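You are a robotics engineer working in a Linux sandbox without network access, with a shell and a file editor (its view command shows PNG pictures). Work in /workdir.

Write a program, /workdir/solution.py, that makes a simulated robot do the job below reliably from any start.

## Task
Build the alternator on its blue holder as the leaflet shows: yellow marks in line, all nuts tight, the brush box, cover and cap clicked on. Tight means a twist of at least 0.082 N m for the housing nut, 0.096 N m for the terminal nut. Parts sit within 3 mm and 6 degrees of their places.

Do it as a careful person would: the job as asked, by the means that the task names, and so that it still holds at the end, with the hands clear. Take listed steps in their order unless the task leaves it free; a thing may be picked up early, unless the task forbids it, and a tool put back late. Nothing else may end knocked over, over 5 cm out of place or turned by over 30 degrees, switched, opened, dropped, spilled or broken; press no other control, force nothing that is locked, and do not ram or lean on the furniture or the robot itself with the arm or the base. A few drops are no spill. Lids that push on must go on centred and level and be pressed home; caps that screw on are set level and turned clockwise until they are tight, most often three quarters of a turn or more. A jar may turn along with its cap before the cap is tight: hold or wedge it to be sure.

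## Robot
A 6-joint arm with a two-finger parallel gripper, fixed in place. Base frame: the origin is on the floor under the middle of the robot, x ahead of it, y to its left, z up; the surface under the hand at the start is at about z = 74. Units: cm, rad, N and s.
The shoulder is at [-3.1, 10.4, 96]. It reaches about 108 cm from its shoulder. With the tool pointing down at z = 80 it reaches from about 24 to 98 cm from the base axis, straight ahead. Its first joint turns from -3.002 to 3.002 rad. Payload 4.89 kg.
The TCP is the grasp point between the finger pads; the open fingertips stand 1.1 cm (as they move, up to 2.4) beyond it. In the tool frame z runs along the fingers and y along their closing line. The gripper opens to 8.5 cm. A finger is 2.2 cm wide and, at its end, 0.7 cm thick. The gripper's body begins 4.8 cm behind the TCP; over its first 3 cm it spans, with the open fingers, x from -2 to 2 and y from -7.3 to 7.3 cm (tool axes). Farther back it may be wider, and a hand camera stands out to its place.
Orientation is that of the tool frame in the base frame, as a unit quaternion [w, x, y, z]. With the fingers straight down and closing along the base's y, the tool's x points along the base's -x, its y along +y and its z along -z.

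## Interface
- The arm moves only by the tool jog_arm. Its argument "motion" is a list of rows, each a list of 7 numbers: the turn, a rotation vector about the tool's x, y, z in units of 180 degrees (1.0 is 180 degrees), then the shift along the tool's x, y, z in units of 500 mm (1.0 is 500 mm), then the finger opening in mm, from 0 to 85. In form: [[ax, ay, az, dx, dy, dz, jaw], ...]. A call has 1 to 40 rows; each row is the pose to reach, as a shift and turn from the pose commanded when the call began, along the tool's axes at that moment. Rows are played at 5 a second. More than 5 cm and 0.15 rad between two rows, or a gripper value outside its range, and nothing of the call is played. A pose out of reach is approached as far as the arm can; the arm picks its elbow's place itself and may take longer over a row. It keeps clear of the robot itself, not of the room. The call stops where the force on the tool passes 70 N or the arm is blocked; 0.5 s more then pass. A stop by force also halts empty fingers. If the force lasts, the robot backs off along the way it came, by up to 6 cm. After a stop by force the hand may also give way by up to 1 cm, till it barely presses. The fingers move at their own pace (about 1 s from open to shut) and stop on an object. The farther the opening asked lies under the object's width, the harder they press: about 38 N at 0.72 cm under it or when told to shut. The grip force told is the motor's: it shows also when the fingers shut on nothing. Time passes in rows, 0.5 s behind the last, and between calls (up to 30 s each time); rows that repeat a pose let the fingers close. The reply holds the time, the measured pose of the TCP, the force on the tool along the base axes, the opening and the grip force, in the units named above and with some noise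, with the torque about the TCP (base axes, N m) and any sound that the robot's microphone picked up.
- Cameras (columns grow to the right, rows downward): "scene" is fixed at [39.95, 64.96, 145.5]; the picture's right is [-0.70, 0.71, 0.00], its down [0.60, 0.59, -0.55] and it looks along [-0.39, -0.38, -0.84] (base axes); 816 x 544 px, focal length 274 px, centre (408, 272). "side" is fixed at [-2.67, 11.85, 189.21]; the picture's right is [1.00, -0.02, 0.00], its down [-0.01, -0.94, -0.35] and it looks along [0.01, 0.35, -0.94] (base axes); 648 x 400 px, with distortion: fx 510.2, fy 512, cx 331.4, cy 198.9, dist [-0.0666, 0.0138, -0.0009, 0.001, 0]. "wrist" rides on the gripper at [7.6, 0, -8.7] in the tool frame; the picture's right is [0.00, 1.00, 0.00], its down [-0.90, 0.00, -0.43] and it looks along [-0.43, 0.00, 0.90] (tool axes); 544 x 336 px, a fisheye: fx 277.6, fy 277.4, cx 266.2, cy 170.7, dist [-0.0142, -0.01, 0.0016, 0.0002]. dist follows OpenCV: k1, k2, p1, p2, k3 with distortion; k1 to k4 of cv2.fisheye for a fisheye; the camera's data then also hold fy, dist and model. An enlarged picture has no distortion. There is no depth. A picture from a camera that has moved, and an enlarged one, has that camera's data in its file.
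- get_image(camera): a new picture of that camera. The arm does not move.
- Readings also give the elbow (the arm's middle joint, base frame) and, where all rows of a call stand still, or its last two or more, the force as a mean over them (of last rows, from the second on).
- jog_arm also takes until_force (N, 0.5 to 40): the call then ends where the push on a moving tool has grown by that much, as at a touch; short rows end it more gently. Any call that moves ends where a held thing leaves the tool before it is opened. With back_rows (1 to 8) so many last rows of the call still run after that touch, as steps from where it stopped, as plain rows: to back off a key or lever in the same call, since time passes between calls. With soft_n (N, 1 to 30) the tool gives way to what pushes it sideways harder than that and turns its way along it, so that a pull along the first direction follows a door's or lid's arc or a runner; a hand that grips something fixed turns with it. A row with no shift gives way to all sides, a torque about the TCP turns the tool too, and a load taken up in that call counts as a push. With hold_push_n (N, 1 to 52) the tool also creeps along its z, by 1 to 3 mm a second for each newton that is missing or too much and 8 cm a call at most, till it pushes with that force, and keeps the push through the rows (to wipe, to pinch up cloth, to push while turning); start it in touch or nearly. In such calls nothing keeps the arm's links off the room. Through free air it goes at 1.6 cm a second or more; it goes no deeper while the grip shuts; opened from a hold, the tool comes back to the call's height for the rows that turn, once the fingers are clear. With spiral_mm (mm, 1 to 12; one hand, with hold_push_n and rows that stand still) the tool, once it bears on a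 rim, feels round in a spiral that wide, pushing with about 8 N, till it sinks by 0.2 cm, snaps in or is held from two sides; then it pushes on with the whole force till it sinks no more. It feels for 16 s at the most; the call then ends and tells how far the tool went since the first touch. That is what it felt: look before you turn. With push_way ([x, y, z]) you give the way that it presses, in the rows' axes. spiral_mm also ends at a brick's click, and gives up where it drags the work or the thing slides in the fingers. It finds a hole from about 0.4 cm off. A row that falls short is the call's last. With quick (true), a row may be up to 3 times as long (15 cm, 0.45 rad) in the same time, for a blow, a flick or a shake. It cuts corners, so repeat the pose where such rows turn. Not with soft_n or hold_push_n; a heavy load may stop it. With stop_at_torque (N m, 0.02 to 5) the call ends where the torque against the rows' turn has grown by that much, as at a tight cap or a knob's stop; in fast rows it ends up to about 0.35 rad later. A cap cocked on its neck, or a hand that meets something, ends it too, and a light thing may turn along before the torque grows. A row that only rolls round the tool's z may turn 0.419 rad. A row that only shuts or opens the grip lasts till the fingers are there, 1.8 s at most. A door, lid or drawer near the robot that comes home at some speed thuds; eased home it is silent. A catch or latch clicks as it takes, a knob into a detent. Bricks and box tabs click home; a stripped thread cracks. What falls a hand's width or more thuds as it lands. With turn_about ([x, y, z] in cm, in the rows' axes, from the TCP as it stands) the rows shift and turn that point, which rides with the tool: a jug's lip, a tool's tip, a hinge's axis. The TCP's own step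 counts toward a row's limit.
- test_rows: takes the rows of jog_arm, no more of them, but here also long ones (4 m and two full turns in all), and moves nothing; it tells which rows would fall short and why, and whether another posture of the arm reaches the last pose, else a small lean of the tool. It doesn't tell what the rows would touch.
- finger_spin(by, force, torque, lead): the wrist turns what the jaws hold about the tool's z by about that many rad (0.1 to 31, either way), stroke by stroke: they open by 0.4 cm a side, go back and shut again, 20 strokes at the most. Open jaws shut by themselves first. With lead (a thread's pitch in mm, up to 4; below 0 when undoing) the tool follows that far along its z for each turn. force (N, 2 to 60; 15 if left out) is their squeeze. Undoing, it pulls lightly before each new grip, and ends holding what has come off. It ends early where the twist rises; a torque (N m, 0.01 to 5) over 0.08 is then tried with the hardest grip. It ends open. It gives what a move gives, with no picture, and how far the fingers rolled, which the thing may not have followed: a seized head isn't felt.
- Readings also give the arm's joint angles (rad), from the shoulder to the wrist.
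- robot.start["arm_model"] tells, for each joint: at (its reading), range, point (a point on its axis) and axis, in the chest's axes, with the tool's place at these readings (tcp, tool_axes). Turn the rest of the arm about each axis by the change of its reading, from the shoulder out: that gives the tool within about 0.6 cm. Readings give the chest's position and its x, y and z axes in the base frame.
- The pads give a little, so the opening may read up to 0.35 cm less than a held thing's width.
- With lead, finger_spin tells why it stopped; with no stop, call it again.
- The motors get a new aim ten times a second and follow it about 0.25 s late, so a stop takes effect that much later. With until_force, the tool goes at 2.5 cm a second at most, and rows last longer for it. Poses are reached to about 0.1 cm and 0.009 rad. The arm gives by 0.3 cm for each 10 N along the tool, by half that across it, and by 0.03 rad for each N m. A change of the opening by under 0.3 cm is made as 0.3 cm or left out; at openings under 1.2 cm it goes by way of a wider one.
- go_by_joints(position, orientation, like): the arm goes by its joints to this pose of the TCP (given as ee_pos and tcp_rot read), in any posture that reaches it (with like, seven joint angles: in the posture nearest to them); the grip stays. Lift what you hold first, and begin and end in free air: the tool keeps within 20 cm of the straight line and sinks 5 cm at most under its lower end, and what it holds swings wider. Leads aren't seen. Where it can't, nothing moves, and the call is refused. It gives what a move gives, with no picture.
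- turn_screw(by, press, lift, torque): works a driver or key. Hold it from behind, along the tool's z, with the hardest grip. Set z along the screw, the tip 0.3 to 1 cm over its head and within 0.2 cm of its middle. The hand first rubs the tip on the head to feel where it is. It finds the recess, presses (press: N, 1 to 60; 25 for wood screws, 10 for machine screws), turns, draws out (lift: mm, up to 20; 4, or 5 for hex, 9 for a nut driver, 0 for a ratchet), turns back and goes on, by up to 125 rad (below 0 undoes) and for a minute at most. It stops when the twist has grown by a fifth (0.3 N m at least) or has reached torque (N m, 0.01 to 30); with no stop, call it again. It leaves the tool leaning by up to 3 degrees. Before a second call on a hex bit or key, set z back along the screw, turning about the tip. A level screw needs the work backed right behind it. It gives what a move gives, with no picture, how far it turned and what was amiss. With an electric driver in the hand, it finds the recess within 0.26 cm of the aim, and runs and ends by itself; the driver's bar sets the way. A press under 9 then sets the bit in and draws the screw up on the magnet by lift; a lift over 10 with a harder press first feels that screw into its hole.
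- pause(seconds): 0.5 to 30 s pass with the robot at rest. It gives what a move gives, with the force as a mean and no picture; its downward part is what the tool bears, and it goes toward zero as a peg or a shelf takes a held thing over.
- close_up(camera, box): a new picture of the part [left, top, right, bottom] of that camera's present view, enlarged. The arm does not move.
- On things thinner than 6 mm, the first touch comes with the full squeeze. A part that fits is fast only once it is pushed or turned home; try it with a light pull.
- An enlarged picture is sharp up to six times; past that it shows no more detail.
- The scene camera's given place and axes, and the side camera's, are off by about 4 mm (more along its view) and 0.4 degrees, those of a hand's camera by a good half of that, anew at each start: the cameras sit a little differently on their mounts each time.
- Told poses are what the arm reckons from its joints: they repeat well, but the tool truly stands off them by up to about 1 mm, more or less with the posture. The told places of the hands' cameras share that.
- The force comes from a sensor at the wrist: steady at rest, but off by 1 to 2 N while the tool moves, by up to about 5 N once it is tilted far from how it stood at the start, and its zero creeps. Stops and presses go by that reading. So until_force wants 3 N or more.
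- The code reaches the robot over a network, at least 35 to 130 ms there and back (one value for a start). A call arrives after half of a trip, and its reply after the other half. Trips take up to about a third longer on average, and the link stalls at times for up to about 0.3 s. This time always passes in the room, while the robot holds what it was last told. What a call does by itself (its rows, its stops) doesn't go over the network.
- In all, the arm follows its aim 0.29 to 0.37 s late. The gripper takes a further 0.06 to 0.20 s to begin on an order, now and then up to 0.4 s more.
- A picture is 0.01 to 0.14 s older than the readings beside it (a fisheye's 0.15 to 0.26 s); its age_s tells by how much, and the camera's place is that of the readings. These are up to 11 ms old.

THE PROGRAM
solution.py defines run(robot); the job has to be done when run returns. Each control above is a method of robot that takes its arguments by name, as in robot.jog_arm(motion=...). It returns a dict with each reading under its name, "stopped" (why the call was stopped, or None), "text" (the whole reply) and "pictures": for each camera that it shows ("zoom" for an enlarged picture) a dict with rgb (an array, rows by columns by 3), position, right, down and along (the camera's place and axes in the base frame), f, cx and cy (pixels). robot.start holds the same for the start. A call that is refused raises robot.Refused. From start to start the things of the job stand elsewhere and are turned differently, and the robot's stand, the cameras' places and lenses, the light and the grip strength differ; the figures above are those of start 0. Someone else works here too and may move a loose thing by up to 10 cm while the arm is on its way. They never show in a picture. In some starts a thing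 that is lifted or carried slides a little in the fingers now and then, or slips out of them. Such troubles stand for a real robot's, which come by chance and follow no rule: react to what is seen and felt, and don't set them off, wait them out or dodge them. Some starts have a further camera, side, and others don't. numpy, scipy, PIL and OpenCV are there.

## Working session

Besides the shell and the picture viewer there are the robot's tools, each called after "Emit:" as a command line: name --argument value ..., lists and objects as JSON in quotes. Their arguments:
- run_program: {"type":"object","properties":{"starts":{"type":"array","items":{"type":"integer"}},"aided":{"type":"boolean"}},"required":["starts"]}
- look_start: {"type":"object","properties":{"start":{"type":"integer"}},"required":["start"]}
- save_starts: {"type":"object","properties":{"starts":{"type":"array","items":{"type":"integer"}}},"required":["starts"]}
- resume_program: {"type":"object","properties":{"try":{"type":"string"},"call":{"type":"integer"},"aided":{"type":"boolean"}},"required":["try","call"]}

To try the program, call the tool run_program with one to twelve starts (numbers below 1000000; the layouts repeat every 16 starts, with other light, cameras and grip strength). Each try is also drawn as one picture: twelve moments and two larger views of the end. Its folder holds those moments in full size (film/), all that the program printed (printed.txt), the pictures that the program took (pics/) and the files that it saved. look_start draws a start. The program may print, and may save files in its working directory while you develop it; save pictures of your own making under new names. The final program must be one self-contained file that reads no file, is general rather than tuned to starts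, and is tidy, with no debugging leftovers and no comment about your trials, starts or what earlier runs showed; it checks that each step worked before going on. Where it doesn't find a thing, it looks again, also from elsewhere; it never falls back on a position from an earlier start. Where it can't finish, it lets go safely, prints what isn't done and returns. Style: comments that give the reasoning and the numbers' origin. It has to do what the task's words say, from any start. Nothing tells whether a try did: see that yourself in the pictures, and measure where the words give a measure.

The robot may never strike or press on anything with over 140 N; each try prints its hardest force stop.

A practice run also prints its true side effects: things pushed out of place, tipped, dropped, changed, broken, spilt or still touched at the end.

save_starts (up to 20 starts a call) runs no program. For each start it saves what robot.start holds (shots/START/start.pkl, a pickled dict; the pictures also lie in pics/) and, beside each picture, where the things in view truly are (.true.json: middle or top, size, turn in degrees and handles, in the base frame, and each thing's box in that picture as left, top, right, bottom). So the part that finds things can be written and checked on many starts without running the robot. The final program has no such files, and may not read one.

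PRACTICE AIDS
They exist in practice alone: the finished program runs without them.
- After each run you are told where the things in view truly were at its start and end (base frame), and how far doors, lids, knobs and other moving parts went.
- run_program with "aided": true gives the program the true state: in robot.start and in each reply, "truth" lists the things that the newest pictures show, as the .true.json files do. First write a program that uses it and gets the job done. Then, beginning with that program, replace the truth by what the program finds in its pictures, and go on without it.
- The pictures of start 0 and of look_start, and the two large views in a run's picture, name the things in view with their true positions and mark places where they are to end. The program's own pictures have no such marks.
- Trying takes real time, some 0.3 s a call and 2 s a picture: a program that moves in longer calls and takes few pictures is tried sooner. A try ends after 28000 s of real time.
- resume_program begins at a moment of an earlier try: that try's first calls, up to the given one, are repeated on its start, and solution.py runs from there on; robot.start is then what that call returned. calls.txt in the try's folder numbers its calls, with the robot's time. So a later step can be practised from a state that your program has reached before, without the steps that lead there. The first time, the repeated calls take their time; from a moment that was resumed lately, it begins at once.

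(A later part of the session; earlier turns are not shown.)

```bash
cd /workdir; cat src/c_wmap.py src/d_arm.py
```

```text
# ------------------------------------------------------------------------------------------
# The bench from above: colours tell where to look for each part, and what stands in the way
# ------------------------------------------------------------------------------------------

LOG = []  #D
WOOD, GREY, PALE, DARK, BRASS, COPPER, RED, BLUE = range(8)

# For each part, plainest first: the height of its face, the radius from which on the bench is
# bare, and rings round its axis: (colour, inner radius, outer radius, share of that colour).
LOOKS = {
    "slip ring housing": (3.5, 7.2, [(PALE, 1.2, 5.3, 1.0)]),
    "drive end housing": (2.5, 7.2, [(PALE, 1.0, 5.3, 0.7)]),
    "cover": (3.5, 6.2, [(DARK, 0.0, 5.1, 0.9)]),
    "stator": (4.2, 6.0, [(COPPER, 3.95, 4.6, 0.8)]),
    "rectifier": (1.0, 5.4, [(GREY, 2.4, 4.6, 0.5), (RED, 2.6, 3.6, 0.1), (WOOD, 0.0, 1.8, 0.8)]),
    "rotor": (8.3, 4.8, [(GREY, 0.0, 3.6, 1.0), (DARK, 2.4, 3.6, 0.25)]),
    "regulator": (1.0, 2.5, [(BLUE, 0.0, 1.7, 0.5)]),
    "bush": (1.8, 1.9, [(RED, 0.0, 0.9, 1.0)]),
    "brush box": (1.8, 3.3, [(COPPER, 0.0, 1.2, 1.0)]),
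    "large bearing": (1.0, 2.5, [(GREY, 0.8, 1.7, 1.0), (DARK, 1.1, 1.4, 0.3), (PALE, 0.8, 1.7, 0.15)]),
    "sleeve": (0.8, 2.4, [(GREY, 1.0, 1.6, 0.7)]),
    "small bearing": (0.8, 2.1, [(RED, 0.7, 1.3, 0.7)]),
    "housing nut": (0.8, 1.5, [(BRASS, 0.0, 0.7, 0.55)]),
    "cap": (1.0, 1.6, [(DARK, 0.0, 0.7, 0.8)]),
    "terminal nut": (0.8, 1.6, [(COPPER, 0.0, 0.8, 0.3)]),
}
TOPPLED_LOOKS = {**LOOKS, "rotor": (5.0, 8.0, [(GREY, 0.0, 2.8, 1.0)])}


def tints(view):
    """Red over green, blue over green and brightness, as logarithms: a cast only shifts them."""
    logs = np.log(cv2.GaussianBlur(view.rgb.astype(np.float32), (0, 0), 0.8) + 6)
    return np.dstack([logs[..., 0] - logs[..., 1], logs[..., 2] - logs[..., 1], logs[..., 1]])


def wood_tint(views, spots):
    """Most of the spots are bare bench, so their median is the wood."""
    return np.median(np.vstack([view.sample(tints(view), spots[None])[view.shows(spots[None])]
                                for view in views]), axis=0)


def colour_maps(view, wood):
    """How far each pixel is of each colour.  Sheen pales a colour but keeps its hue."""
    red, blue, light = (tints(view) - wood).transpose(2, 0, 1)
    bare = np.hypot(red, blue) < 0.06
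    light = light - (np.median(light[bare]) if bare.mean() > 0.02 else 0)     # exposure varies
    red, blue = red + 0.165, blue - 0.185                                       # wood against steel
    depth, hue = np.hypot(red, blue), np.degrees(np.arctan2(-blue, red))

    def of_hue(middle, half, least):
        return ramp(np.abs(hue - middle), half + 5, half - 3) * ramp(depth, 0.7 * least, least)

    # Where red is overexposed, copper turns yellow.
    unclipped = ramp(cv2.GaussianBlur(view.rgb[..., 0], (0, 0), 0.8).astype(np.float32), 240, 220)

    # Seen from straight above, copper gleams in the wood's own colour, but brighter than its grain gets.
    coarse = np.clip(128 + 80 * light[::4, ::4], 0, 255).astype(np.uint8)
    around = cv2.resize(cv2.medianBlur(coarse, 15), light.shape[::-1]) / 80 - 1.6
    gleam = ramp(light - around, 0.12, 0.2) * of_hue(47, 16, 0.12)
    grey = ramp(depth, 0.13, 0.08)
    # Wooden blocks are of a deeper colour than the bench, or brighter for their depth.
    bench = of_hue(47, 14, 0.12) * ramp(depth + 0.22 * np.maximum(light, -0.2), 0.41, 0.36)
    return np.dstack([bench * (1 - gleam), grey, grey * ramp(light, -0.25, 0.1), grey * ramp(light, 0.0, -0.25),
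                      of_hue(80, 16, 0.25) * unclipped, np.maximum(of_hue(42, 16, 0.48), 0.5 * gleam),
                      of_hue(0, 16, 0.22), of_hue(-125, 35, 0.25)]).astype(np.float32)


def blue_spots(pictures, shoulder, height):
    """Places within reach where a fixed camera shows a blue patch amid wood, the likeliest first."""
    grid = np.arange(-100.0, 100.0)
    points = np.dstack([*np.meshgrid(grid, grid), np.full((200, 200), height + 1.5)])
    away = np.linalg.norm((points - shoulder)[..., :2], axis=2)
    score = np.zeros(away.shape)
    for name in set(pictures) - {"wrist"}:
        view = View(pictures[name])
        red, green, blue = np.log(view.sample(view.rgb, points).astype(np.float32) + 8).transpose(2, 0, 1)
        shown = view.shows(points).astype(np.float32)
        patch = cv2.GaussianBlur(shown * (blue - red > 0.35) * (blue - green > 0.08), (0, 0), 4)
        wood = cv2.GaussianBlur(shown * (red - blue > 0.15) * (red > green), (0, 0), 12)
        score += patch * (0.05 + wood) * (away > 35) * (away < 90)
    while score.max() > 0.04:
        best = points[np.unravel_index(score.argmax(), score.shape)]
        yield best - 1.5 * UP
        score[np.linalg.norm(points - best, axis=2) < 14] = 0


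class Chart:
    """Views from several places, laid over one another in the holder's frame."""

    CELL = 0.2

    def __init__(self, views, frame, spots, wood):
        self.views, self.frame = views, frame
        self.colours = [colour_maps(view, wood) for view in views]
        self.bare = [cv2.erode(cv2.medianBlur(np.ascontiguousarray(colours[..., WOOD]), 5), np.ones((7, 7)))
                     for colours in self.colours]
        spots = frame.into(spots)
        self.low, self.high = np.round(spots.min(0)) - 12, np.round(spots.max(0)) + 12
        self.planes = {}
        self.tops = self.carve()
        # The leaflet, with its pictures of parts, and the wall are all that is both tall and wide.
        tall = cv2.morphologyEx((self.tops > 25).astype(np.uint8), cv2.MORPH_OPEN, np.ones((3, 3)))
        _, labels, stats, _ = cv2.connectedComponentsWithStats(tall)
        self.walls = (tall > 0) & (stats[labels, cv2.CC_STAT_AREA] > 150)
        self.from_walls = cv2.resize(cv2.distanceTransform((~self.walls).astype(np.uint8), cv2.DIST_L2, 5),
                                     self.grid(0.0, self.CELL).shape[1::-1])

    def grid(self, z, cell):
        x, y = np.meshgrid(*(np.arange(a + cell / 2, b, cell) for a, b in zip(self.low[:2], self.high[:2])))
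        return self.frame.out(np.dstack([x, y, np.full(x.shape, z)]))

    def plane(self, z):
        """The mean colours at a height, and where any of the views shows bare bench through it."""
        if z not in self.planes:
            points = self.grid(z, self.CELL)
            total, weights, empty = 0, 0.01, 0
            for view, colours, bare in zip(self.views, self.colours, self.bare):
                way = view.camera.p - points
                weight = view.shows(points) * way[..., 2] ** 2 / (way ** 2).sum(2)
                total += weight[..., None] * np.dstack([view.sample(colours[..., k:k + 4], points) for k in (0, 4)])
                weights += weight
                empty = np.maximum(empty, (weight > 0) * view.sample(bare, points))
            self.planes[z] = total / weights[..., None], empty
        return self.planes[z]

    def inside(self, circles, cell):
        """The cells of the grid that lie in any of the circles (x, y, radius)."""
        mask = np.zeros(self.grid(0.0, cell).shape[:2], np.uint8)
        for x, y, radius in circles:
            middle = (self.frame.into([x, y, self.frame.p[2]]) - self.low)[:2] / cell - 0.5
            cv2.circle(mask, [int(v) for v in 16 * middle], int(16 * radius / cell), 1, -1, shift=4)
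        return mask

    def ring_mean(self, image, inner, outer):
        steps = np.arange(-round(outer / self.CELL), round(outer / self.CELL) + 1) * self.CELL
        r = np.hypot(*np.meshgrid(steps, steps))
        ring = ((r >= inner) & (r <= outer)).astype(np.float32)
        return cv2.filter2D(image.astype(np.float32), -1, ring / ring.sum())

    def likely_places(self, looks, taken):
        """The places whose colours suit a part's looks best, outside the taken circles (x, y, radius)."""
        z, clear, rings = looks
        colours, empty = self.plane(z)
        points = self.grid(0.0, self.CELL)
        known = self.inside(taken, self.CELL)
        # A part stands by itself, and no view sees the bench through its face.
        around = self.ring_mean(np.maximum(np.maximum(empty, known), 0.5 * (self.from_walls < 1.5)), clear, clear + 0.8)
        score = (self.from_walls > 0.6 * clear) * (1 - known) * ramp(around, *((0.2, 0.5) if clear > 4 else (0.6, 0.9)))
        score *= ramp(self.ring_mean(1 - empty, *rings[0][1:3]), 0.2, 0.7 * rings[0][3] + 0.2)
        for colour, inner, outer, share in rings:
            mean = self.ring_mean(colours[..., colour] * (1 - known * (z < 5)), inner, outer)
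            score *= ramp(mean, 0, share) * (0.95 + 0.05 * mean)
        while score.max() > 0.1:
            best = np.unravel_index(score.argmax(), score.shape)
            yield float(score[best]), points[best]
            score[np.linalg.norm(points - points[best], axis=2) < max(2.0, rings[0][2])] = 0

    def pick(self, name, shapes, taken):
        """The best of a part's shapes and its pose, by colours and outline together; or no pose."""
        best, choice = 0.15, (shapes[0], None)
        for shape in shapes:
            looks = (TOPPLED_LOOKS if shape.tilt else LOOKS)[name]
            for colours, place in itertools.islice(self.likely_places(looks, taken), 12):
                if colours > best:
                    outline, pose = self.check(shape, place)
                    LOG.append((name, shape.tilt, colours, outline, place))  #D
                    if outline > 0.45 and colours * outline > best:
                        best, choice = colours * outline, (shape, pose)
        return choice

    def check(self, shape, place):
        """Fits an outline near a place, in the best views of it."""
        points = place + shape.points
        views = [view for view in self.views if view.shows(points).mean() > 0.85]
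        views = sorted(views, key=lambda view: norm((view.camera.p - place)[:2]))[:3]
        if not views:
            return 0.0, None
        reach = 0.6 + 0.2 * np.abs(shape.points[:, :2]).max()
        poses = [fit(shape, pose, views[:1], shape.on_bench) for pose in search(shape, views[0], place, reach, 2)]
        # The views disagree by a few mm until the camera is calibrated, so each fits on its own.
        scores = [np.mean([support(shape, fit(shape, pose, [view], shape.on_bench, (0.3, 0.15, 0.08)), view)
                           for view in views]) for pose in poses]
        return max(scores), poses[int(np.argmax(scores))]

    def carve(self):
        """How high things stand on each square cm: all room is free through which bare wood shows."""
        layers = [self.grid(z, 1.0) for z in np.arange(0.5, 28.0)]
        free, shown = np.zeros(np.shape(layers)[:3], bool), False
        for view, bare in zip(self.views, self.bare):
            for k, layer in enumerate(layers):
                free[k] |= view.shows(layer) & (view.sample(bare, layer) > 0.8)
            shown |= view.shows(layers[0], 12)
        shown = cv2.erode(shown.astype(np.uint8), np.ones((5, 5)))
        tops = (np.cumprod(~free, axis=0).sum(0) * shown).astype(np.uint8)
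        # Brown pictures on the leaflet pass for wood and cut slits into it; those are filled.
        return np.where(tops > 0, cv2.morphologyEx(tops, cv2.MORPH_CLOSE, np.ones((5, 5))), 0)

    def block(self):
        """The columns of the wooden block for the rotor, if it shows.  Carving makes it thrice as tall as it is."""
        feet, bulk = self.grid(0.0, 1.0), cv2.blur(((self.tops > 3) & ~self.walls).astype(np.float32), (9, 9))
        for _ in range(8):
            place = feet[np.unravel_index(bulk.argmax(), bulk.shape)]
            score, pose = self.check(SHAPES["block"], place)
            if score > 0.55:
                say("block", self.frame.into(pose.p), score)  #D
                return SHAPES["block"].columns(pose)
            bulk[np.linalg.norm(feet - place, axis=2) < 5] = 0
        return np.zeros((0, 4))

    def obstacles(self, known):
        """Columns for all that stands outside the known circles.  Mere fringes of those are dropped."""
        block = self.block()
        rest = (self.tops > 0) * (1 - self.inside(np.vstack([known, block[:, :3] + [0, 0, 1.2]]), 1.0))
        rest = (rest > 0) & (cv2.dilate(cv2.erode(rest, np.ones((2, 2))), np.ones((3, 3))) > 0)
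        feet, tops = self.grid(0.0, 1.0), self.tops.astype(float)
        # No wood shows above the leaflet, so its slope is added here: it leans back by 30 degrees.
        y = self.frame.into(feet)[..., 1]
        behind = self.walls & (y > 0)
        if behind.any():
            fronts = np.where(behind, y, np.inf).min(0)[behind.any(0)]
            slope = 1.0 + 1.73 * np.maximum(y - np.percentile(fronts, 20), 0)
            near = (cv2.dilate(behind.astype(np.uint8), np.ones((1, 13))) > 0) & (slope > 1)
            tops = np.where(behind, slope, np.where(near, np.minimum(tops, slope), tops))
        return np.vstack([block, np.c_[feet[rest][:, :2], np.full(rest.sum(), 0.7), (feet[..., 2] + tops)[rest]]])
# ------------------------------------------------------------------------------------------
# The arm: paths, guarded moves and the fingers
# ------------------------------------------------------------------------------------------

WIDE_OPEN = 8.5
ROW_SHIFT, ROW_TURN = 4.5, 0.14     # a little under the 5 cm and 0.15 rad that a row may take
ROLL_LIMIT = 2.85                   # the last joint ends at 3.05 rad
HARD_GRIP = 0.8                     # this far under a thing's width the fingers press with all of 38 N
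# The joints move in steps, so the readings scatter this much round the commanded pose.
SCATTER = np.diag([0.035, 0.035, 0.035, 0.0025, 0.0025, 0.004]) ** 2
LINK_SKIN = 5.0 * np.array([-UP] + [heading(a) - 0.5 * UP for a in every(PI / 3)])      # links are 9 cm thick


def hand_pose(p, yaw):
    """Fingers straight down.  The camera looks along heading(yaw); they close across it."""
    return Pose(p, turn(yaw * UP) @ np.diag([-1.0, 1.0, -1.0]))


def hand_yaw(pose):
    return Pose(R=pose.R * [-1, 1, -1]).yaw


@functools.lru_cache(maxsize=None)
def hand_points(opening, step=0.7):
    """Points all over fingers, knuckles, palm, wrist and what it carries, in the tool frame."""
    tip, half = tip_reach(opening), opening / 2

    def steps(a, b):
        return np.linspace(a, b, 1 + math.ceil(abs(b - a) / step))

    def frame(x0, x1, y0, y1, z):
        return ([(x, y, z) for x in steps(x0, x1) for y in (y0, y1, -y0, -y1)]
                + [(x, side * y, z) for x in (x0, x1) for y in steps(y0, y1) for side in (-1, 1)])

    # Cuts through a finger, from its root to its tip: z, half its width, its inner and outer y.
    cuts = np.array([(-9.5, 2.0, 0.0, 5.5), (-6.2, 2.0, 0.0, 6.3 + half / 4), (tip - 4.6, 2.0, half, half + 3.1),
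                     (tip - 4.0, 2.0, half, half + 2.6), (tip - 3.4, 1.4, half, half + 2.0),
                     (tip - 2.2, 1.1, half, half + 1.0), (tip, 1.1, half, half + 0.8)])
    points = []
    for z in np.r_[steps(-9.5, tip), cuts[:, 0]]:
        wide, inner, outer = (np.interp(z, cuts[:, 0], cuts[:, k]) for k in (1, 2, 3))
        points += frame(-wide, wide, inner, outer, z)
    for z, r in ((-6.5, 3.8), (-9.0, 4.0), (-12.0, 4.6), (-16.0, 5.0), (-20.0, 5.5), (-25.0, 6.5)):
        points += [r * heading(a / r) + z * UP for a in steps(0, 2 * PI * r)]
    for z in (-7.8, -12.0):     # the camera on its bracket, and the box opposite to it
        points += [(x, y, z) for x in steps(3.7, 10.4) for y in steps(-2.6, 2.6)]
        points += [(x, y, z) for x in steps(-5.7, -3.7) for y in steps(-1.9, 1.9)]
    return np.unique(np.round(points, 2), axis=0)


def beside(points, columns):
    """The columns (x, y, radius, top) near the points, and each point's distance from their walls."""
    low, high, reach = points[:, :2].min(0), points[:, :2].max(0), columns[:, 2:3] + 2.0
    near = ((columns[:, :2] > low - reach) & (columns[:, :2] < high + reach)).all(1)
    columns = columns[near & (columns[:, 3] > points[:, 2].min() - 2.0)]
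    return columns, cdist(points[:, :2], columns[:, :2]) - columns[:, 2]


def gap(points, columns):
    """How near the points come to any of the columns, up to 2 cm."""
    columns, aside = beside(points, columns)
    return float(np.maximum(aside, points[:, 2:] - columns[:, 3]).min(initial=2.0))


def lift_needed(points, columns):
    """How far the points must rise to pass the columns by 2 cm."""
    columns, aside = beside(points, columns)
    return float((columns[:, 3] + 2.0 - points[:, 2:])[aside < 2.0].max(initial=0.0))


class Arm:
    def __init__(self, robot):
        self.robot = robot
        self.snapped = False                            # whether a click was heard since this was cleared
        self.read(robot.start)
        self.aim, self.doubt = self.tool, SCATTER       # the commanded pose, and its covariance
        self.jaw = WIDE_OPEN                            # the opening asked for
        self.shoulder = np.array(robot.start["chest position"]) + robot.start["arm_model"]["point"][0]

    def read(self, reply):
        w, x, y, z = reply["tcp_rot"]
        self.tool = Pose(reply["ee_pos"], Rotation.from_quat([x, y, z, w]).as_matrix())
        self.opening = reply["grip_width"]
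        self.force = np.array(reply.get("mean force", reply["ft_force"]), float)
        self.torque = np.array(reply["wrist_torque"], float)
        self.stopped = reply["stopped"] or ""
        self.snapped |= "snap" in str(reply.get("heard", ""))
        self.heard = str(reply.get("heard", ""))  #D
        self.short = any(key.startswith("out of reach") for key in reply)

    # From the arm model: the wrist's centre lies 24.2 cm behind the TCP, 13.33 cm beside the
    # arm's plane and 9.97 cm from the forearm's end; upper arm and forearm are 42.5 and 39.2 cm long.

    def _wrist(self, p, way):
        """For fingers at p that point along `way`: the tool's x at no roll, and the forearm's end."""
        wrist = p - 24.2 * way - self.shoulder
        first = math.atan2(wrist[1], wrist[0]) - math.asin(min(1.0, 13.33 / norm(wrist[:2])))
        across = heading(first + PI / 2)
        link = np.cross(across, way)
        link /= norm(link)
        return link, wrist + 9.97 * link - 13.33 * across

    def roll(self, pose):
        """The last joint's angle at that pose."""
        link, _ = self._wrist(pose.p, pose.R[:, 2])
        return math.atan2(np.cross(link, pose.R[:, 0]) @ pose.R[:, 2], link @ pose.R[:, 0])

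    def rolled(self, p, roll, way=-UP):
        x = turn(roll * way) @ self._wrist(np.asarray(p, float), way)[0]
        return Pose(p, np.array([x, np.cross(way, x), way]).T)

    def spare_reach(self, pose):
        return 80.5 - norm(self._wrist(pose.p, pose.R[:, 2])[1])

    def links(self, pose):
        """Points on the underside of wrist and forearm, which hang low when the hand leans."""
        link, end = self._wrist(pose.p, pose.R[:, 2])
        wrist, across = pose.out([0, 0, -24.2]) - self.shoulder, np.cross(UP, end) / norm(end[:2])
        along = (norm(end) ** 2 + 42.5 ** 2 - 39.2 ** 2) / (2 * norm(end))
        elbow = (along * end + math.sqrt(max(0.0, 42.5 ** 2 - along ** 2)) * np.cross(end, across)) / norm(end)
        axis = np.vstack([np.linspace(wrist - 2 * link, wrist + 9.97 * link, 4),
                          np.linspace(wrist + 9.97 * link, end - 2 * across, 5), np.linspace(end, elbow, 10)])
        return (self.shoulder + axis[:, None] + LINK_SKIN).reshape(-1, 3)

    def reaches(self, pose):
        return self.spare_reach(pose) > 0 and abs(self.roll(pose)) < ROLL_LIMIT

    def polar(self, p):
        x, y, _ = p - self.shoulder
        return math.hypot(x, y), math.atan2(y, x)

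    def _rows(self, poses, jaws):
        back = self.aim.inverse()
        steps = [back @ pose for pose in poses]
        return [[*map(float, rotvec(step.R) / PI), *map(float, step.p / 50), 10.0 * float(jaw)]
                for step, jaw in zip(steps, jaws)]

    def _track(self, aim):
        """Rows count from the commanded pose, which is not told: a Kalman filter follows it."""
        swing = np.eye(6)
        swing[:3, 3:] = np.cross(np.eye(3), aim.p - self.aim.p).T
        self.aim, self.doubt = aim, swing @ self.doubt @ swing.T + 0.03 * SCATTER
        if norm(self.force[:2]) < 2.5 and self.force[2] < 3.0:      # nothing bends the arm
            gain = self.doubt @ np.linalg.inv(self.doubt + SCATTER)
            step = gain @ np.r_[self.tool.p - aim.p, rotvec(self.tool.R @ aim.R.T)]
            self.aim = Pose(aim.p + step[:3], turn(step[3:]) @ aim.R)
            self.doubt = self.doubt - gain @ self.doubt

    def _lose_track(self):
        """After the robot has steered by itself.  It gives by 0.03 cm for each newton."""
        self.aim, self.doubt = self.tool.shifted(-0.03 * max(self.force[2], 0) * UP), 25 * SCATTER

    def _send(self, poses, jaws, **how):
        self.read(self.robot.jog_arm(motion=self._rows(poses, jaws), **how))
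        way = poses[-1].p - self.aim.p
        if "on the row's line" in self.stopped and norm(way) > 0.01:
            self._track(Pose(self.aim.p + way * ((self.tool.p - self.aim.p) @ way) / (way @ way), poses[-1].R))
        elif self.stopped or self.short or "hold_push_n" in how:
            self._lose_track()
        else:
            self._track(poses[-1])
        return not (self.stopped or self.short)

    def play(self, poses, **how):
        """Plays poses as rows.  Tells whether all were played."""
        while poses:
            poses = self.line(self.aim, poses[0], 4.95, 0.149) + poses[1:]
            if not self._send(poses[:40], [self.jaw] * 40, **how):
                return False
            poses = poses[40:]
        return True

    @staticmethod
    def line(start, goal, shift=ROW_SHIFT, angle=ROW_TURN):
        way, spin = goal.p - start.p, rotvec(goal.R @ start.R.T)
        n = max(1, math.ceil(norm(way) / shift), math.ceil(norm(spin) / angle))
        return [Pose(start.p + way * k / n, turn(spin * k / n) @ start.R) for k in range(1, n + 1)]

    def move(self, goal, shift=ROW_SHIFT):
        """Straight through free air."""
        self.follow(self.line(self.aim, goal, shift))

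    def feel(self, goal, force=5.0, shift=0.25):
        """Straight to the goal or to a touch.  Tells whether it got there."""
        return self.play(self.line(self.aim, goal, shift, 0.05), until_force=force)

    def press(self, force, rows=6, **how):
        self.play([self.aim] * rows, hold_push_n=force, **how)

    def rest(self, seconds=0.5):
        self.read(self.robot.pause(seconds=seconds))

    def fingers(self, opening):
        self.jaw = min(WIDE_OPEN, max(0.0, opening))
        self.play([self.aim] * 2)

    @staticmethod
    def rolls(start, angle):
        """Rows that only roll, and so may turn by 0.419 rad each.  Clockwise from above is positive."""
        n = max(1, math.ceil(abs(angle) / 0.41))
        return [start @ Pose.level((0, 0, 0), angle * k / n) for k in range(1, n + 1)]

    def stroke(self, angle, **how):
        """Rolls with the fingers shut.  Tells whether it went all the way."""
        return self._send(self.rolls(self.aim, angle), [self.jaw] * 40, **how)

    def regrip(self, goal, wide, tight):
        """Opens, shifts and rolls to the goal, and shuts again."""
        roll = self.roll(self.aim)
        start = self.rolled(goal.p, roll)
        rolls = self.rolls(start, self.roll(goal) - roll)
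        self.jaw = tight
        # The arm follows 0.3 s late: one row at rest lets it arrive before the fingers do.
        return self._send([self.aim, start] + rolls + [rolls[-1]] * 2, [wide] * (len(rolls) + 3) + [tight])

    def route(self, goal, columns, points, near, far, swing):
        """A path round the base, between the radii near and far, that rises just enough to clear the columns.

        A far end is left or approached at a slant, by that swing in bearing."""
        ends = []
        for pose in (self.aim, goal):
            r, bearing = self.polar(pose.p)
            ends.append(np.r_[r, bearing, self.roll(pose), turn(-bearing * UP) @ pose.R[:, 2]])
        out = [np.r_[np.clip(end[0], near, far), end[1] + swing * (end[0] > far), end[2:]] for end in ends]
        track = [ends[0]]
        for a, b in zip([ends[0]] + out, out + [ends[1]]):
            change = np.abs(b - a)
            n = math.ceil(max(math.hypot(change[0], change[1] * max(a[0], b[0])) / 3.2,
                              (abs(b[1] - a[1] - b[2] + a[2]) + norm(change[3:])) / 0.125) - 1e-6)
            track += [a + (b - a) * k / n for k in range(1, n + 1)]
        poses = []
        for r, bearing, roll, *way in track:
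            p = (self.shoulder + r * heading(bearing)) * [1, 1, 0] + min(self.aim.p[2], goal.p[2]) * UP
            pose = self.rolled(p, roll, turn(bearing * UP) @ way / norm(way))
            poses.append(pose.raised(max(lift_needed(pose.out(points), columns),
                                         lift_needed(self.links(pose), columns) - 1.5)))
        need = np.array([self.aim.p[2]] + [pose.p[2] for pose in poses] + [goal.p[2]])
        # One hump; each height is taken a step early and left a step late, as the arm cuts corners.
        need = np.maximum(np.maximum(need[:-2], need[2:]), need[1:-1])
        heights = np.minimum(np.maximum.accumulate(need), np.maximum.accumulate(need[::-1])[::-1])
        path, last = [], self.aim
        for pose, z in zip(poses, heights):
            pose = pose.raised(z - pose.p[2])
            path += self.line(last, pose, 4.8, 0.145)
            last = pose
        return path + self.line(last, goal, 3.0)

    def passable(self, path):
        """The stretch is reckoned here; whether the robot is in its own way, only the robot knows."""
        if min(map(self.spare_reach, path)) < -0.3:
            return False
        places = [self.polar(pose.p) for pose in path]
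        if all(r > 52 and abs(bearing) < 2.4 for r, bearing in places) and all(pose.R[2, 2] < -0.99 for pose in path):
            return True
        rows = np.array(self._rows(path[::-math.ceil(len(path) / 40)][::-1], [self.jaw] * 40))
        # The test takes turns literally, so past 180 degrees they must go on instead of flipping over.
        for last, row in zip(rows, rows[1:]):
            if last[:3] @ row[:3] < -0.25:
                row[:3] *= 1 - 2 / norm(row[:3])
        return "would fall short" not in self.robot.test_rows(motion=rows.tolist())["text"]

    def plan(self, goal, columns, load=np.zeros((0, 3)), then=()):
        """A path to the goal from which the poses `then` can be reached too, or None."""
        points = np.vstack([hand_points(round(self.jaw, 1), 1.5), hand_points(round(self.opening, 1), 1.5), load])
        for detour in ((0, 200, 0), (45, 200, 0), (55, 200, 0), (50, 68, 0), (50, 68, 0.3), (50, 68, -0.3)):
            path = self.route(goal, columns, points, *detour)
            if self.passable(path + list(then)):
                return path + [goal]
        return None

    def follow(self, path):
        if path is None:
            raise Trouble("there is no way for the arm")
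        if not self.play(path):
            raise Trouble(f"the arm did not get through: {self.stopped or 'out of reach'}")


class Eye:
    """The wrist camera."""

    def __init__(self, robot, arm):
        self.robot, self.arm = robot, arm
        picture = robot.start["pictures"]["wrist"]
        self.lens = {key: picture[key] for key in ("f", "fy", "cx", "cy", "dist")}
        self.size = np.array(picture["rgb"].shape[1::-1])
        self.mount = arm.tool.inverse() @ camera_pose(picture)
        self.fix = Pose()

    def look(self, point, radius):
        """An enlarged picture of all that lies within `radius` of a point."""
        q = (self.arm.tool @ self.mount).into(point)
        off = math.atan2(norm(q[:2]), q[2])
        bent = off * (1 + sum(k * off ** (2 * n + 2) for n, k in enumerate(self.lens["dist"])))
        middle = bent * q[:2] / max(norm(q[:2]), 1e-9) * [self.lens["f"], self.lens["fy"]]
        middle = np.clip(middle + [self.lens["cx"], self.lens["cy"]], 10, self.size - 10)
        # Past six times, an enlargement shows nothing more.
        half = max(self.lens["f"] * math.atan(radius / norm(q)), self.size[0] / 12)
        half = np.minimum(half, np.minimum(middle, self.size - middle))
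        return self.enlarge([*(middle - half), *(middle + half)])

    def enlarge(self, box):
        picture = self.robot.close_up(camera="wrist", box=[int(round(v)) for v in box])["pictures"]["zoom"]
        return View(picture, self.arm.tool, self.arm.opening, self.fix)

    def look_around(self):
        """Two overlapping pictures of the upper two thirds of the view, which the fingers leave free."""
        width, height = self.size
        return [self.enlarge([width * left, 0, width * (left + 0.48), height * 0.68]) for left in (0.08, 0.43)]

    def takes_in(self, hand, points):
        """Which points `look_around` would show well from that pose of the hand."""
        x, y, z = (hand @ self.mount).into(points).T
        return (np.abs(x) < 0.72 * z) & (y > -0.58 * z) & (y < 0.08 * z)
```

```bash
cd /workdir; cat src/e_part.py src/f_scout.py
```

```text
# ------------------------------------------------------------------------------------------
# The parts: where the fingers take them and where they belong
# ------------------------------------------------------------------------------------------

class Grip:
    """Where the fingers take a part: its width there, their tips' height, and the hand's yaws."""

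    def __init__(self, width, tips, yaws=(0.0,), at=(0, 0), spare=1.2):
        self.width, self.tips, self.yaws, self.at, self.spare = width, tips, yaws, at, spare

    def hand(self, yaw, lean=0.0):
        """The hand in the part's frame.  It leans about the closing line, so the pads stay flat on the part."""
        tips = hand_pose((*self.at, self.tips + 0.4 * abs(math.sin(lean))), yaw) @ Pose(R=turn([0, lean, 0]))
        # When leaning, the tips' low corner comes 0.4 cm from the part's middle, or it would miss a flat part.
        return tips @ Pose((0.7 * np.sign(lean), 0, -tip_reach(self.width)))


TERMINAL_WAY = math.atan2(TERMINAL[1], TERMINAL[0])
SQUARE = every(PI / 2)                      # between the four studs
PAST_TERMINAL = every(PI, TERMINAL_WAY)     # the hand's narrow side towards the terminal stud

# The first grip is the one to build with; the others serve to fetch a part from an awkward place.
GRIPS = {
    "drive end housing": [Grip(4.5, 0.65, SQUARE, spare=1.0), Grip(0.56, 7.0, every(PI / 6), STUDS[0]),
                          Grip(0.56, 7.0, every(PI / 6), STUDS[2])],
    "large bearing": [Grip(3.5, 0.45)],
    "stator": [Grip(1.25, 1.9, every(PI), (0, 4.36), spare=1.4)],        # too wide to span: its wall
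    "rotor": [Grip(1.2, 9.9, spare=2.0)],
    "small bearing": [Grip(2.8, 0.2)],
    "sleeve": [Grip(3.3, 0.2)],
    "slip ring housing": [Grip(2.9, 3.7, PAST_TERMINAL), Grip(0.57, 6.5, every(PI / 12), TERMINAL, spare=1.6)],
    "housing nut": [Grip(1.19, 0.25, [PI / 2], spare=1.0), Grip(1.19, 0.65, [PI / 2], spare=0.8)],
    "regulator": [Grip(1.39, 0.25)],
    "rectifier": [Grip(1.68, 1.2, every(PI / 6), TERMINAL)],
    "brush box": [Grip(3.7, 1.0, every(PI), (0, -0.71)),
                  Grip(2.28, 0.4, np.add.outer(every(PI, PI / 2), [-0.4, -0.2, 0, 0.2, 0.4]).ravel(), spare=1.0)],
    "cover": [Grip(3.37, 3.55, PAST_TERMINAL), Grip(3.37, 3.55, every(PI / 12))],
    "bush": [Grip(2.08, 1.65)],
    "terminal nut": [Grip(1.41, 0.45, [PI / 2], spare=1.0)],          # high, to clear the cover's boss
    "cap": [Grip(1.49, 0.4)],
}

# A toppled part is taken across its axis: its width there, and how far that is from its foot.
TOPPLED_GRIPS = {"rotor": (1.2, 12.0), "housing nut": (1.37, 0.55), "bush": (2.08, 1.9),
                 "terminal nut": (1.63, 0.45), "cap": (1.49, 0.8)}

# Where each part belongs: the height of its foot over the holder's, its place, how it may be
# turned (for round parts: the hand's yaw), and from how high above it is lowered.
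SEATS = {
    "drive end housing": (3.55, (0, 0), [0.0], 3.0),
    "large bearing": (4.05, (0, 0), SQUARE, 2.0),
    "stator": (5.55, (0, 0), SQUARE, 8.5),
    "rotor": (1.05, (0, 0), SQUARE, 9.0),
    "small bearing": (10.5, (0, 0), SQUARE, 5.0),
    "sleeve": (10.55, (0, 0), SQUARE, 5.0),
    "slip ring housing": (8.47, (0, 0), [0.0], 7.0),
    "housing nut": (12.02, None, None, 3.0),
    "regulator": (12.03, REGULATOR_AT, every(PI), 1.8),
    "rectifier": (12.03, (0, 0), [0.0], 8.2),
    "brush box": (13.1, (0, 0), [0.0], 2.6),
    "cover": (12.03, (0, 0), [0.0], 4.2),
    "bush": (13.9, TERMINAL, PAST_TERMINAL, 6.2),
    "terminal nut": (16.23, TERMINAL, None, 4.0),
    "cap": (17.42, TERMINAL, PAST_TERMINAL, 3.0),
}


class Part:
    def __init__(self, name, pose=None):
        self.name, self.pose = name, pose
        self.shape = SHAPES[name]
        self.built = False
        self.stud, self.tight = None, False     # of a nut
        self.missed = []                        # places where a close look did not find it

    def grips(self):
        if not self.shape.tilt:
            return GRIPS[self.name]
        width, along = TOPPLED_GRIPS[self.name]
        x, _, z = self.shape.rest.out([0, 0, along])
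        return [Grip(width, max(0.15, z - 1.0), every(PI), (x, 0), spare=1.6)]

    def in_the_way(self, grip, points):
        """Whether the part's own studs, or the body of a toppled rotor, would meet those points of the hand."""
        own = SHAPES[self.name].columns(Pose())
        if self.shape.tilt:
            return gap(self.shape.rest.into(points), own[own[:, 2] > 2]) < 0.2
        return gap(points, own[(own[:, 3] > grip.tips + 3) & (np.linalg.norm(own[:, :2] - grip.at, axis=1) > 1)]) < 0.4

    def columns(self):
        return self.shape.columns(self.pose)

    def footprint(self, margin):
        """Circles round it.  The taller it is, the farther its image spreads in slanting views."""
        columns = self.columns()
        return np.c_[columns[:, :2], columns[:, 2] + margin + 0.15 * np.minimum(columns[:, 3] - self.pose.p[2], 5)]

    def alike(self):
        """All the poses in which it stands just the same."""
        return [self.pose @ Pose.level((0, 0, 0), a) for a in every(self.shape.period or PI / 12)]


# ------------------------------------------------------------------------------------------
# Scouting: the holder, the camera's true place, the parts and all else on the bench
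# ------------------------------------------------------------------------------------------

SURVEY_HEIGHT = 34.0    # clear of the leaflet, which is 26 cm tall
LEAFLET_SAFE = 28.0


class Scout:
    """Arm and eye, with what they know of the bench."""

    def __init__(self, robot):
        self.robot = robot
        self.arm = Arm(robot)
        self.eye = Eye(robot, self.arm)
        self.bench = 74.0
        self.holder = Part("holder")
        self.parts = [Part(name) for name in LOOKS for _ in range(4 if name == "housing nut" else 1)]
        # Columns for all that is no part of this job.  Until it is charted, it may be anywhere.
        self.others = np.array([[0.0, 0.0, 200.0, self.bench + LEAFLET_SAFE]])
        self.spots = self.wood = None
        self.held = self.in_hand = None     # the part in the fingers, and its pose in the tool frame

    def standing(self, but=None):
        return [part for part in [self.holder] + self.parts if part.pose and part not in (but, self.held)]

    def columns(self, but=None):
        return np.vstack([self.others] + [part.columns() for part in self.standing(but)])

    def obstacles(self):
        """The columns, and the bench itself as one more, which may be passed a little nearer."""
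        return np.vstack([self.columns(), [0.0, 0.0, 200.0, self.bench - 0.5]])

    def plan(self, goal, then=()):
        load = self.in_hand.out(self.held.shape.underside()) if self.held else np.zeros((0, 3))
        # Someone may have moved a loose part by 10 cm: long ways keep that far from the tall ones if they can.
        doubts = [[*part.pose.p[:2], 16.0, part.pose.p[2] + part.shape.height] for part in self.standing()
                  if part.shape.height > 8 and not part.built and norm((goal.p - self.arm.aim.p)[:2]) > 20]
        return (doubts and self.arm.plan(goal, np.vstack([self.obstacles(), doubts]), load, then)
                or self.arm.plan(goal, self.obstacles(), load, then))

    def go(self, goal):
        self.arm.follow(self.plan(goal))

    def go_to_any(self, goals):
        """To the first of the goals that the arm has a way to.  Tells whether there was one."""
        for goal in goals:
            path = self.arm.reaches(goal) and self.plan(goal)
            if path:
                self.arm.follow(path)
                return True
        return False

    def drawn_back(self, hand, opening=WIDE_OPEN):
        """The hand, drawn back along its fingers until it is 2 cm clear of everything."""
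        points, columns = hand_points(round(opening, 1), 1.5), self.obstacles()
        for _ in range(30):
            if lift_needed(hand.out(points), columns) < 0.05:
                break
            hand = hand @ Pose((0, 0, -1.0))
        return hand

    def find_holder(self):
        arm, pictures = self.arm, self.robot.start["pictures"]
        for swing in (0.7, -1.4, 0.7):
            for spot in itertools.islice(blue_spots(pictures, arm.shoulder, self.bench), 3):
                hand = arm.rolled(spot + SURVEY_HEIGHT * UP, 1.3)
                if self.go_to_any([hand.shifted(4 * hand.R[:, 0])]):
                    view = self.eye.look(spot, 19)
                    score, pose = find(self.holder.shape, [view], spot, 8.0)
                    note("holder", self.holder, pose, view, score)  #D
                    if score > 0.6:
                        self.holder.pose = pose
                        return
            # The arm itself may have hidden it from the fixed cameras.
            self.go_to_any([self.lookout(55, arm.polar(arm.tool.p)[1] + swing, 0.0)])
            pictures = {name: self.robot.get_image(camera=name)["pictures"][name] for name in pictures}
        raise Trouble("the blue holder was not found")

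    def lookout(self, radius, bearing, roll):
        foot = (self.arm.shoulder + radius * heading(bearing)) * [1, 1, 0]
        return self.arm.rolled(foot + (self.bench + SURVEY_HEIGHT) * UP, roll)

    def look_over(self, spots, roll):
        """Views of all those spots of the bench, from as few places as will do."""
        arm = self.arm
        middle = arm.polar(spots.mean(0))[1]
        hands = [self.lookout(r, middle + a, roll) for r in (49, 58, 67, 76) for a in np.arange(-1.0, 1.01, 0.1)]
        sees = np.array([self.eye.takes_in(hand, spots) for hand in hands])
        chosen, todo = [], sees.any(0)
        while todo.sum() > 0.015 * len(spots):
            # Spots that few places show come first, or they would each need one of their own.
            best = np.argmax((sees[:, todo] / sees[:, todo].sum(0)).sum(1))
            chosen.append(hands[best])
            todo &= ~sees[best]
        chosen.sort(key=lambda hand: arm.polar(hand.p)[1])
        if chosen and norm(chosen[0].p - arm.tool.p) > norm(chosen[-1].p - arm.tool.p):
            chosen.reverse()
        arm.jaw, views = WIDE_OPEN, []
        for hand in chosen:
            r, bearing = arm.polar(hand.p)
            if self.go_to_any([hand, self.lookout(r + 8, bearing, roll)]):
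                views += self.eye.look_around()
        for k, view in enumerate(views): dump(f"s{CALLS[0]:04d}_{k:02d}", view)  #D
        if not views:
            raise Trouble("the bench could not be looked over")
        return views

    def taken(self, but=None):
        """Circles in which no missing part need be looked for."""
        # The rotor's body stands high enough for a small part to lie beneath it.
        return np.vstack([[[*self.holder.pose.out([x, 0, 0])[:2], 5.4] for x in (-4, 0, 4)]]
                         + [[[*part.pose.p[:2], 1.5]] if part.name == "rotor" else part.footprint(0.35)
                            for part in self.standing(but)])

    def read_bench(self, views):
        chart = Chart(views, self.holder.pose, self.spots, self.wood)
        for part in self.parts:
            part.pose = None
        for part in self.parts:
            _, part.pose = chart.pick(part.name, [part.shape], self.taken())
        known = np.vstack([self.taken()] + [part.footprint(1.2) for part in self.standing()])
        others = chart.obstacles(known)
        # Beyond the bench's front edge no wood shows either, but nothing stands there.
        self.others = others[np.linalg.norm(others[:, :2] - self.arm.shoulder[:2], axis=1) > 24]
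        say("missing", [part.name for part in self.parts if not part.pose])  #D

    def survey(self):
        self.find_holder()
        # The kit is laid out within an arm's length of its holder.
        spots = self.holder.pose.out([(x, y, 0) for x in range(-45, 46, 3) for y in range(-28, 31, 3)])
        self.spots = spots[[24 < self.arm.polar(spot)[0] < 104 for spot in spots]]
        views = self.look_over(self.spots, 1.3)
        self.wood = wood_tint(views, self.spots)
        self.read_bench(views)
        self.calibrate()
        for view in views:
            view.correct(self.eye.fix)
        self.read_bench(views)

    def perched(self, part):
        """Whether it lies on something else than the bare bench.  The holder's plate is 0.57 cm thick."""
        return part.pose.p[2] > self.bench + 0.45 or part.pose.tilt > 0.06

    def look_from_sides(self, point, radius, height):
        """Two pictures of a place, from opposite sides."""
        arm, views = self.arm, []
        arm.jaw = WIDE_OPEN
        for roll in sorted((-1.4, 1.4), key=lambda roll: abs(roll - arm.roll(arm.tool))):
            hand = arm.rolled([*point[:2], height], roll)
            if self.go_to_any([self.drawn_back(hand.shifted(-back * hand.R[:, 0])) for back in (3, 6, 0)]):
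                arm.rest()
                views.append(self.eye.look(point, radius))
        return views

    def search_on_things(self, part, last):
        """Looks for a part on whatever stands under the pose from which it fell.  Tells whether it lies there."""
        size, columns = SHAPES[part.name].size, self.columns(but=part)
        under = columns[np.linalg.norm(columns[:, :2] - last.p[:2], axis=1) < columns[:, 2] + size + 2]
        top = min(under[:, 3].max(initial=0.0), last.p[2] + 0.3)
        if top < self.bench + 0.3:
            return False
        part.pose = Pose.level([*last.p[:2], top], last.yaw)
        views = self.look_from_sides(np.r_[last.p[:2], (top + self.bench) / 2 + 1], 7 + size, top + 7 + 1.5 * size)
        for k, view in enumerate(views): dump(f"p{CALLS[0]:04d}_{k}", view, part=part.name, last=(last.p, last.R), heights=(self.bench, top))  #D
        twins = [other.pose.p for other in self.standing(part) if other.name == part.name]
        found = []
        for radius, shape in itertools.product((2.5, 7.0), postures(part.name, SLANTED)):
            if all(score < 0.65 for score, *_ in found):
                found += [(score, pose, shape) for score, pose in find_anyhow(shape, views, last, radius, (self.bench, top))
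                          if all(norm(pose.p - p) > 1.0 for p in twins)]
        score, pose, shape = max(found, key=lambda entry: entry[0], default=(0.0, None, None))
        for k, view in enumerate(views): pose and note(f"perch{k}", type("P", (), dict(name=part.name, shape=shape)), pose, view, score, quiet=k)  #D
        if score < 0.35:
            return False
        views = self.look_from_sides(pose.out(shape.middle), size + 1.2, pose.p[2] + shape.height + 3 + 1.2 * size)
        shape = shape if pose.tilt > 0.7 or shape.tilt else SHAPES[part.name]
        score, pose = best_of(shape, [fit(shape, pose.raised(high), views, (0.2, 0.2, 0.3, 0.1, 0.1, 0.1))
                                      for high in (0.0, 0.25, -0.25)], views)
        for k, view in enumerate(views): note(f"perchclose{k}", type("P", (), dict(name=part.name, shape=shape)), pose, view, score, quiet=k)  #D
        # The rings of the parts beneath lend a small outline up to 0.5 of false support, a large one far less.
        if score < (0.45 if size > 4 else 0.58):
            return False
        part.shape, part.pose = shape if shape.tilt else SHAPES[part.name], pose
        return True

    def search_on_bench(self, part, spots):
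        """Looks for a part on those spots of the bench, from two sides.  Tells whether it lies there."""
        # A place that two close looks have refuted is not the part's, whatever it seems from afar.
        refuted = [[*p[:2], 1.5] for p in part.missed if sum(norm(p - q) < 1.5 for q in part.missed) > 1]
        taken, views = np.vstack([self.taken(but=part), *refuted]), []
        for roll in (-1.3, 1.3):
            views += self.look_over(spots, roll)
            shape, pose = Chart(views, self.holder.pose, spots, self.wood).pick(part.name, postures(part.name), taken)
            say("search", part.name, shape.tilt, pose and (pose.p, pose.yaw))  #D
            if pose:
                charted, part.shape, part.pose = not part.pose, shape, pose
                if charted:     # as an unknown thing, which it is no longer
                    own = part.footprint(1.2)
                    self.others = self.others[(cdist(self.others[:, :2], own[:, :2]) > own[:, 2]).all(1)]
                return True
        return False

    def search_for(self, part):
        """Looks for a part that is not where it was: under that place, round it, then everywhere."""
        if part.pose:
            last, steps = part.pose, np.arange(-12.0, 12.1, 3.0)
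            foot = last.p * [1, 1, 0] + self.bench * UP
            if self.perched(part) and self.search_on_things(part, last):
                return
            part.pose = Pose.level(foot, last.yaw)
            if self.search_on_bench(part, foot + [(x, y, 0) for x in steps for y in steps if math.hypot(x, y) < 13.5]):
                return
        if not (self.search_on_bench(part, self.spots) or self.search_on_things(part, self.holder.pose.raised(18))):
            raise GiveUp(f"the {part.name} was not found")

    def calibrate(self):
        """Finds the holder's exact pose, and how the camera really sits on the hand."""
        arm, holder = self.arm, self.holder
        views = []
        # Opposite rolls tell the camera's offset, two heights its aim, two distances its roll.
        for roll, height, back in ((2.35, 12, 0), (0.8, 24, -4), (-0.8, 12, 4), (-2.35, 24, 2)):
            hand = arm.rolled(holder.pose.p + height * UP, roll)
            self.go(self.drawn_back(hand.shifted(hand.R[:, 0] * (back - 4))))
            arm.rest()
            views.append(self.eye.look(holder.pose.p + 3 * UP, 9.0))
        # Pictures do not tell the camera's height over the fingertips; a touch on the ring does.
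        arm.jaw = 0.0
        around = np.vstack([self.columns(but=holder), holder.columns()[holder.columns()[:, 3] > self.bench + 3.7]])
        spots = [holder.pose @ hand_pose(3.48 * heading(a) + (3.52 + tip_reach(0)) * UP, yaw)
                 for a in every(PI / 4) for yaw in every(PI / 4)]
        spot = max(filter(arm.reaches, spots), key=lambda spot: gap(spot.out(hand_points(0.0)), around)
                   - 0.1 * abs(arm.roll(spot) - arm.roll(arm.tool)))
        self.go(spot.raised(2.0))
        if arm.feel(spot.raised(-1.0), 4.0, 0.15):
            raise GiveUp("the holder's ring was not felt")
        self.bench = holder.pose.p[2] + arm.tool.p[2] - spot.p[2]
        arm.move(spot.raised(4.0))
        # Only its two unlike pins tell the holder's ends apart, so both ways round are tried.
        fits = []
        for flip in (0.0, PI):
            pose, fix = Pose.level([*holder.pose.p[:2], self.bench], holder.pose.yaw + flip), Pose()
            for view in views:
                view.correct(fix)
            for windows in ((0.8, 0.5, 0.3, 0.2, 0.12), (0.1, 0.07, 0.05, 0.04)):
                pose, fix = fit(holder.shape, pose, views, (1, 1, 0.01, 0.003, 0.003, 0.1), windows, fix=fix)
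            fits.append((mean_support(holder.shape, pose, views), pose, fix))
        score, holder.pose, self.eye.fix = max(fits, key=lambda entry: entry[0])
        say("calibrated", [round(entry[0], 3) for entry in fits], holder.pose.p, holder.pose.yaw, self.eye.fix.p, rotvec(self.eye.fix.R))  #D
        if score < 0.5:
            raise GiveUp("the holder could not be measured")
```

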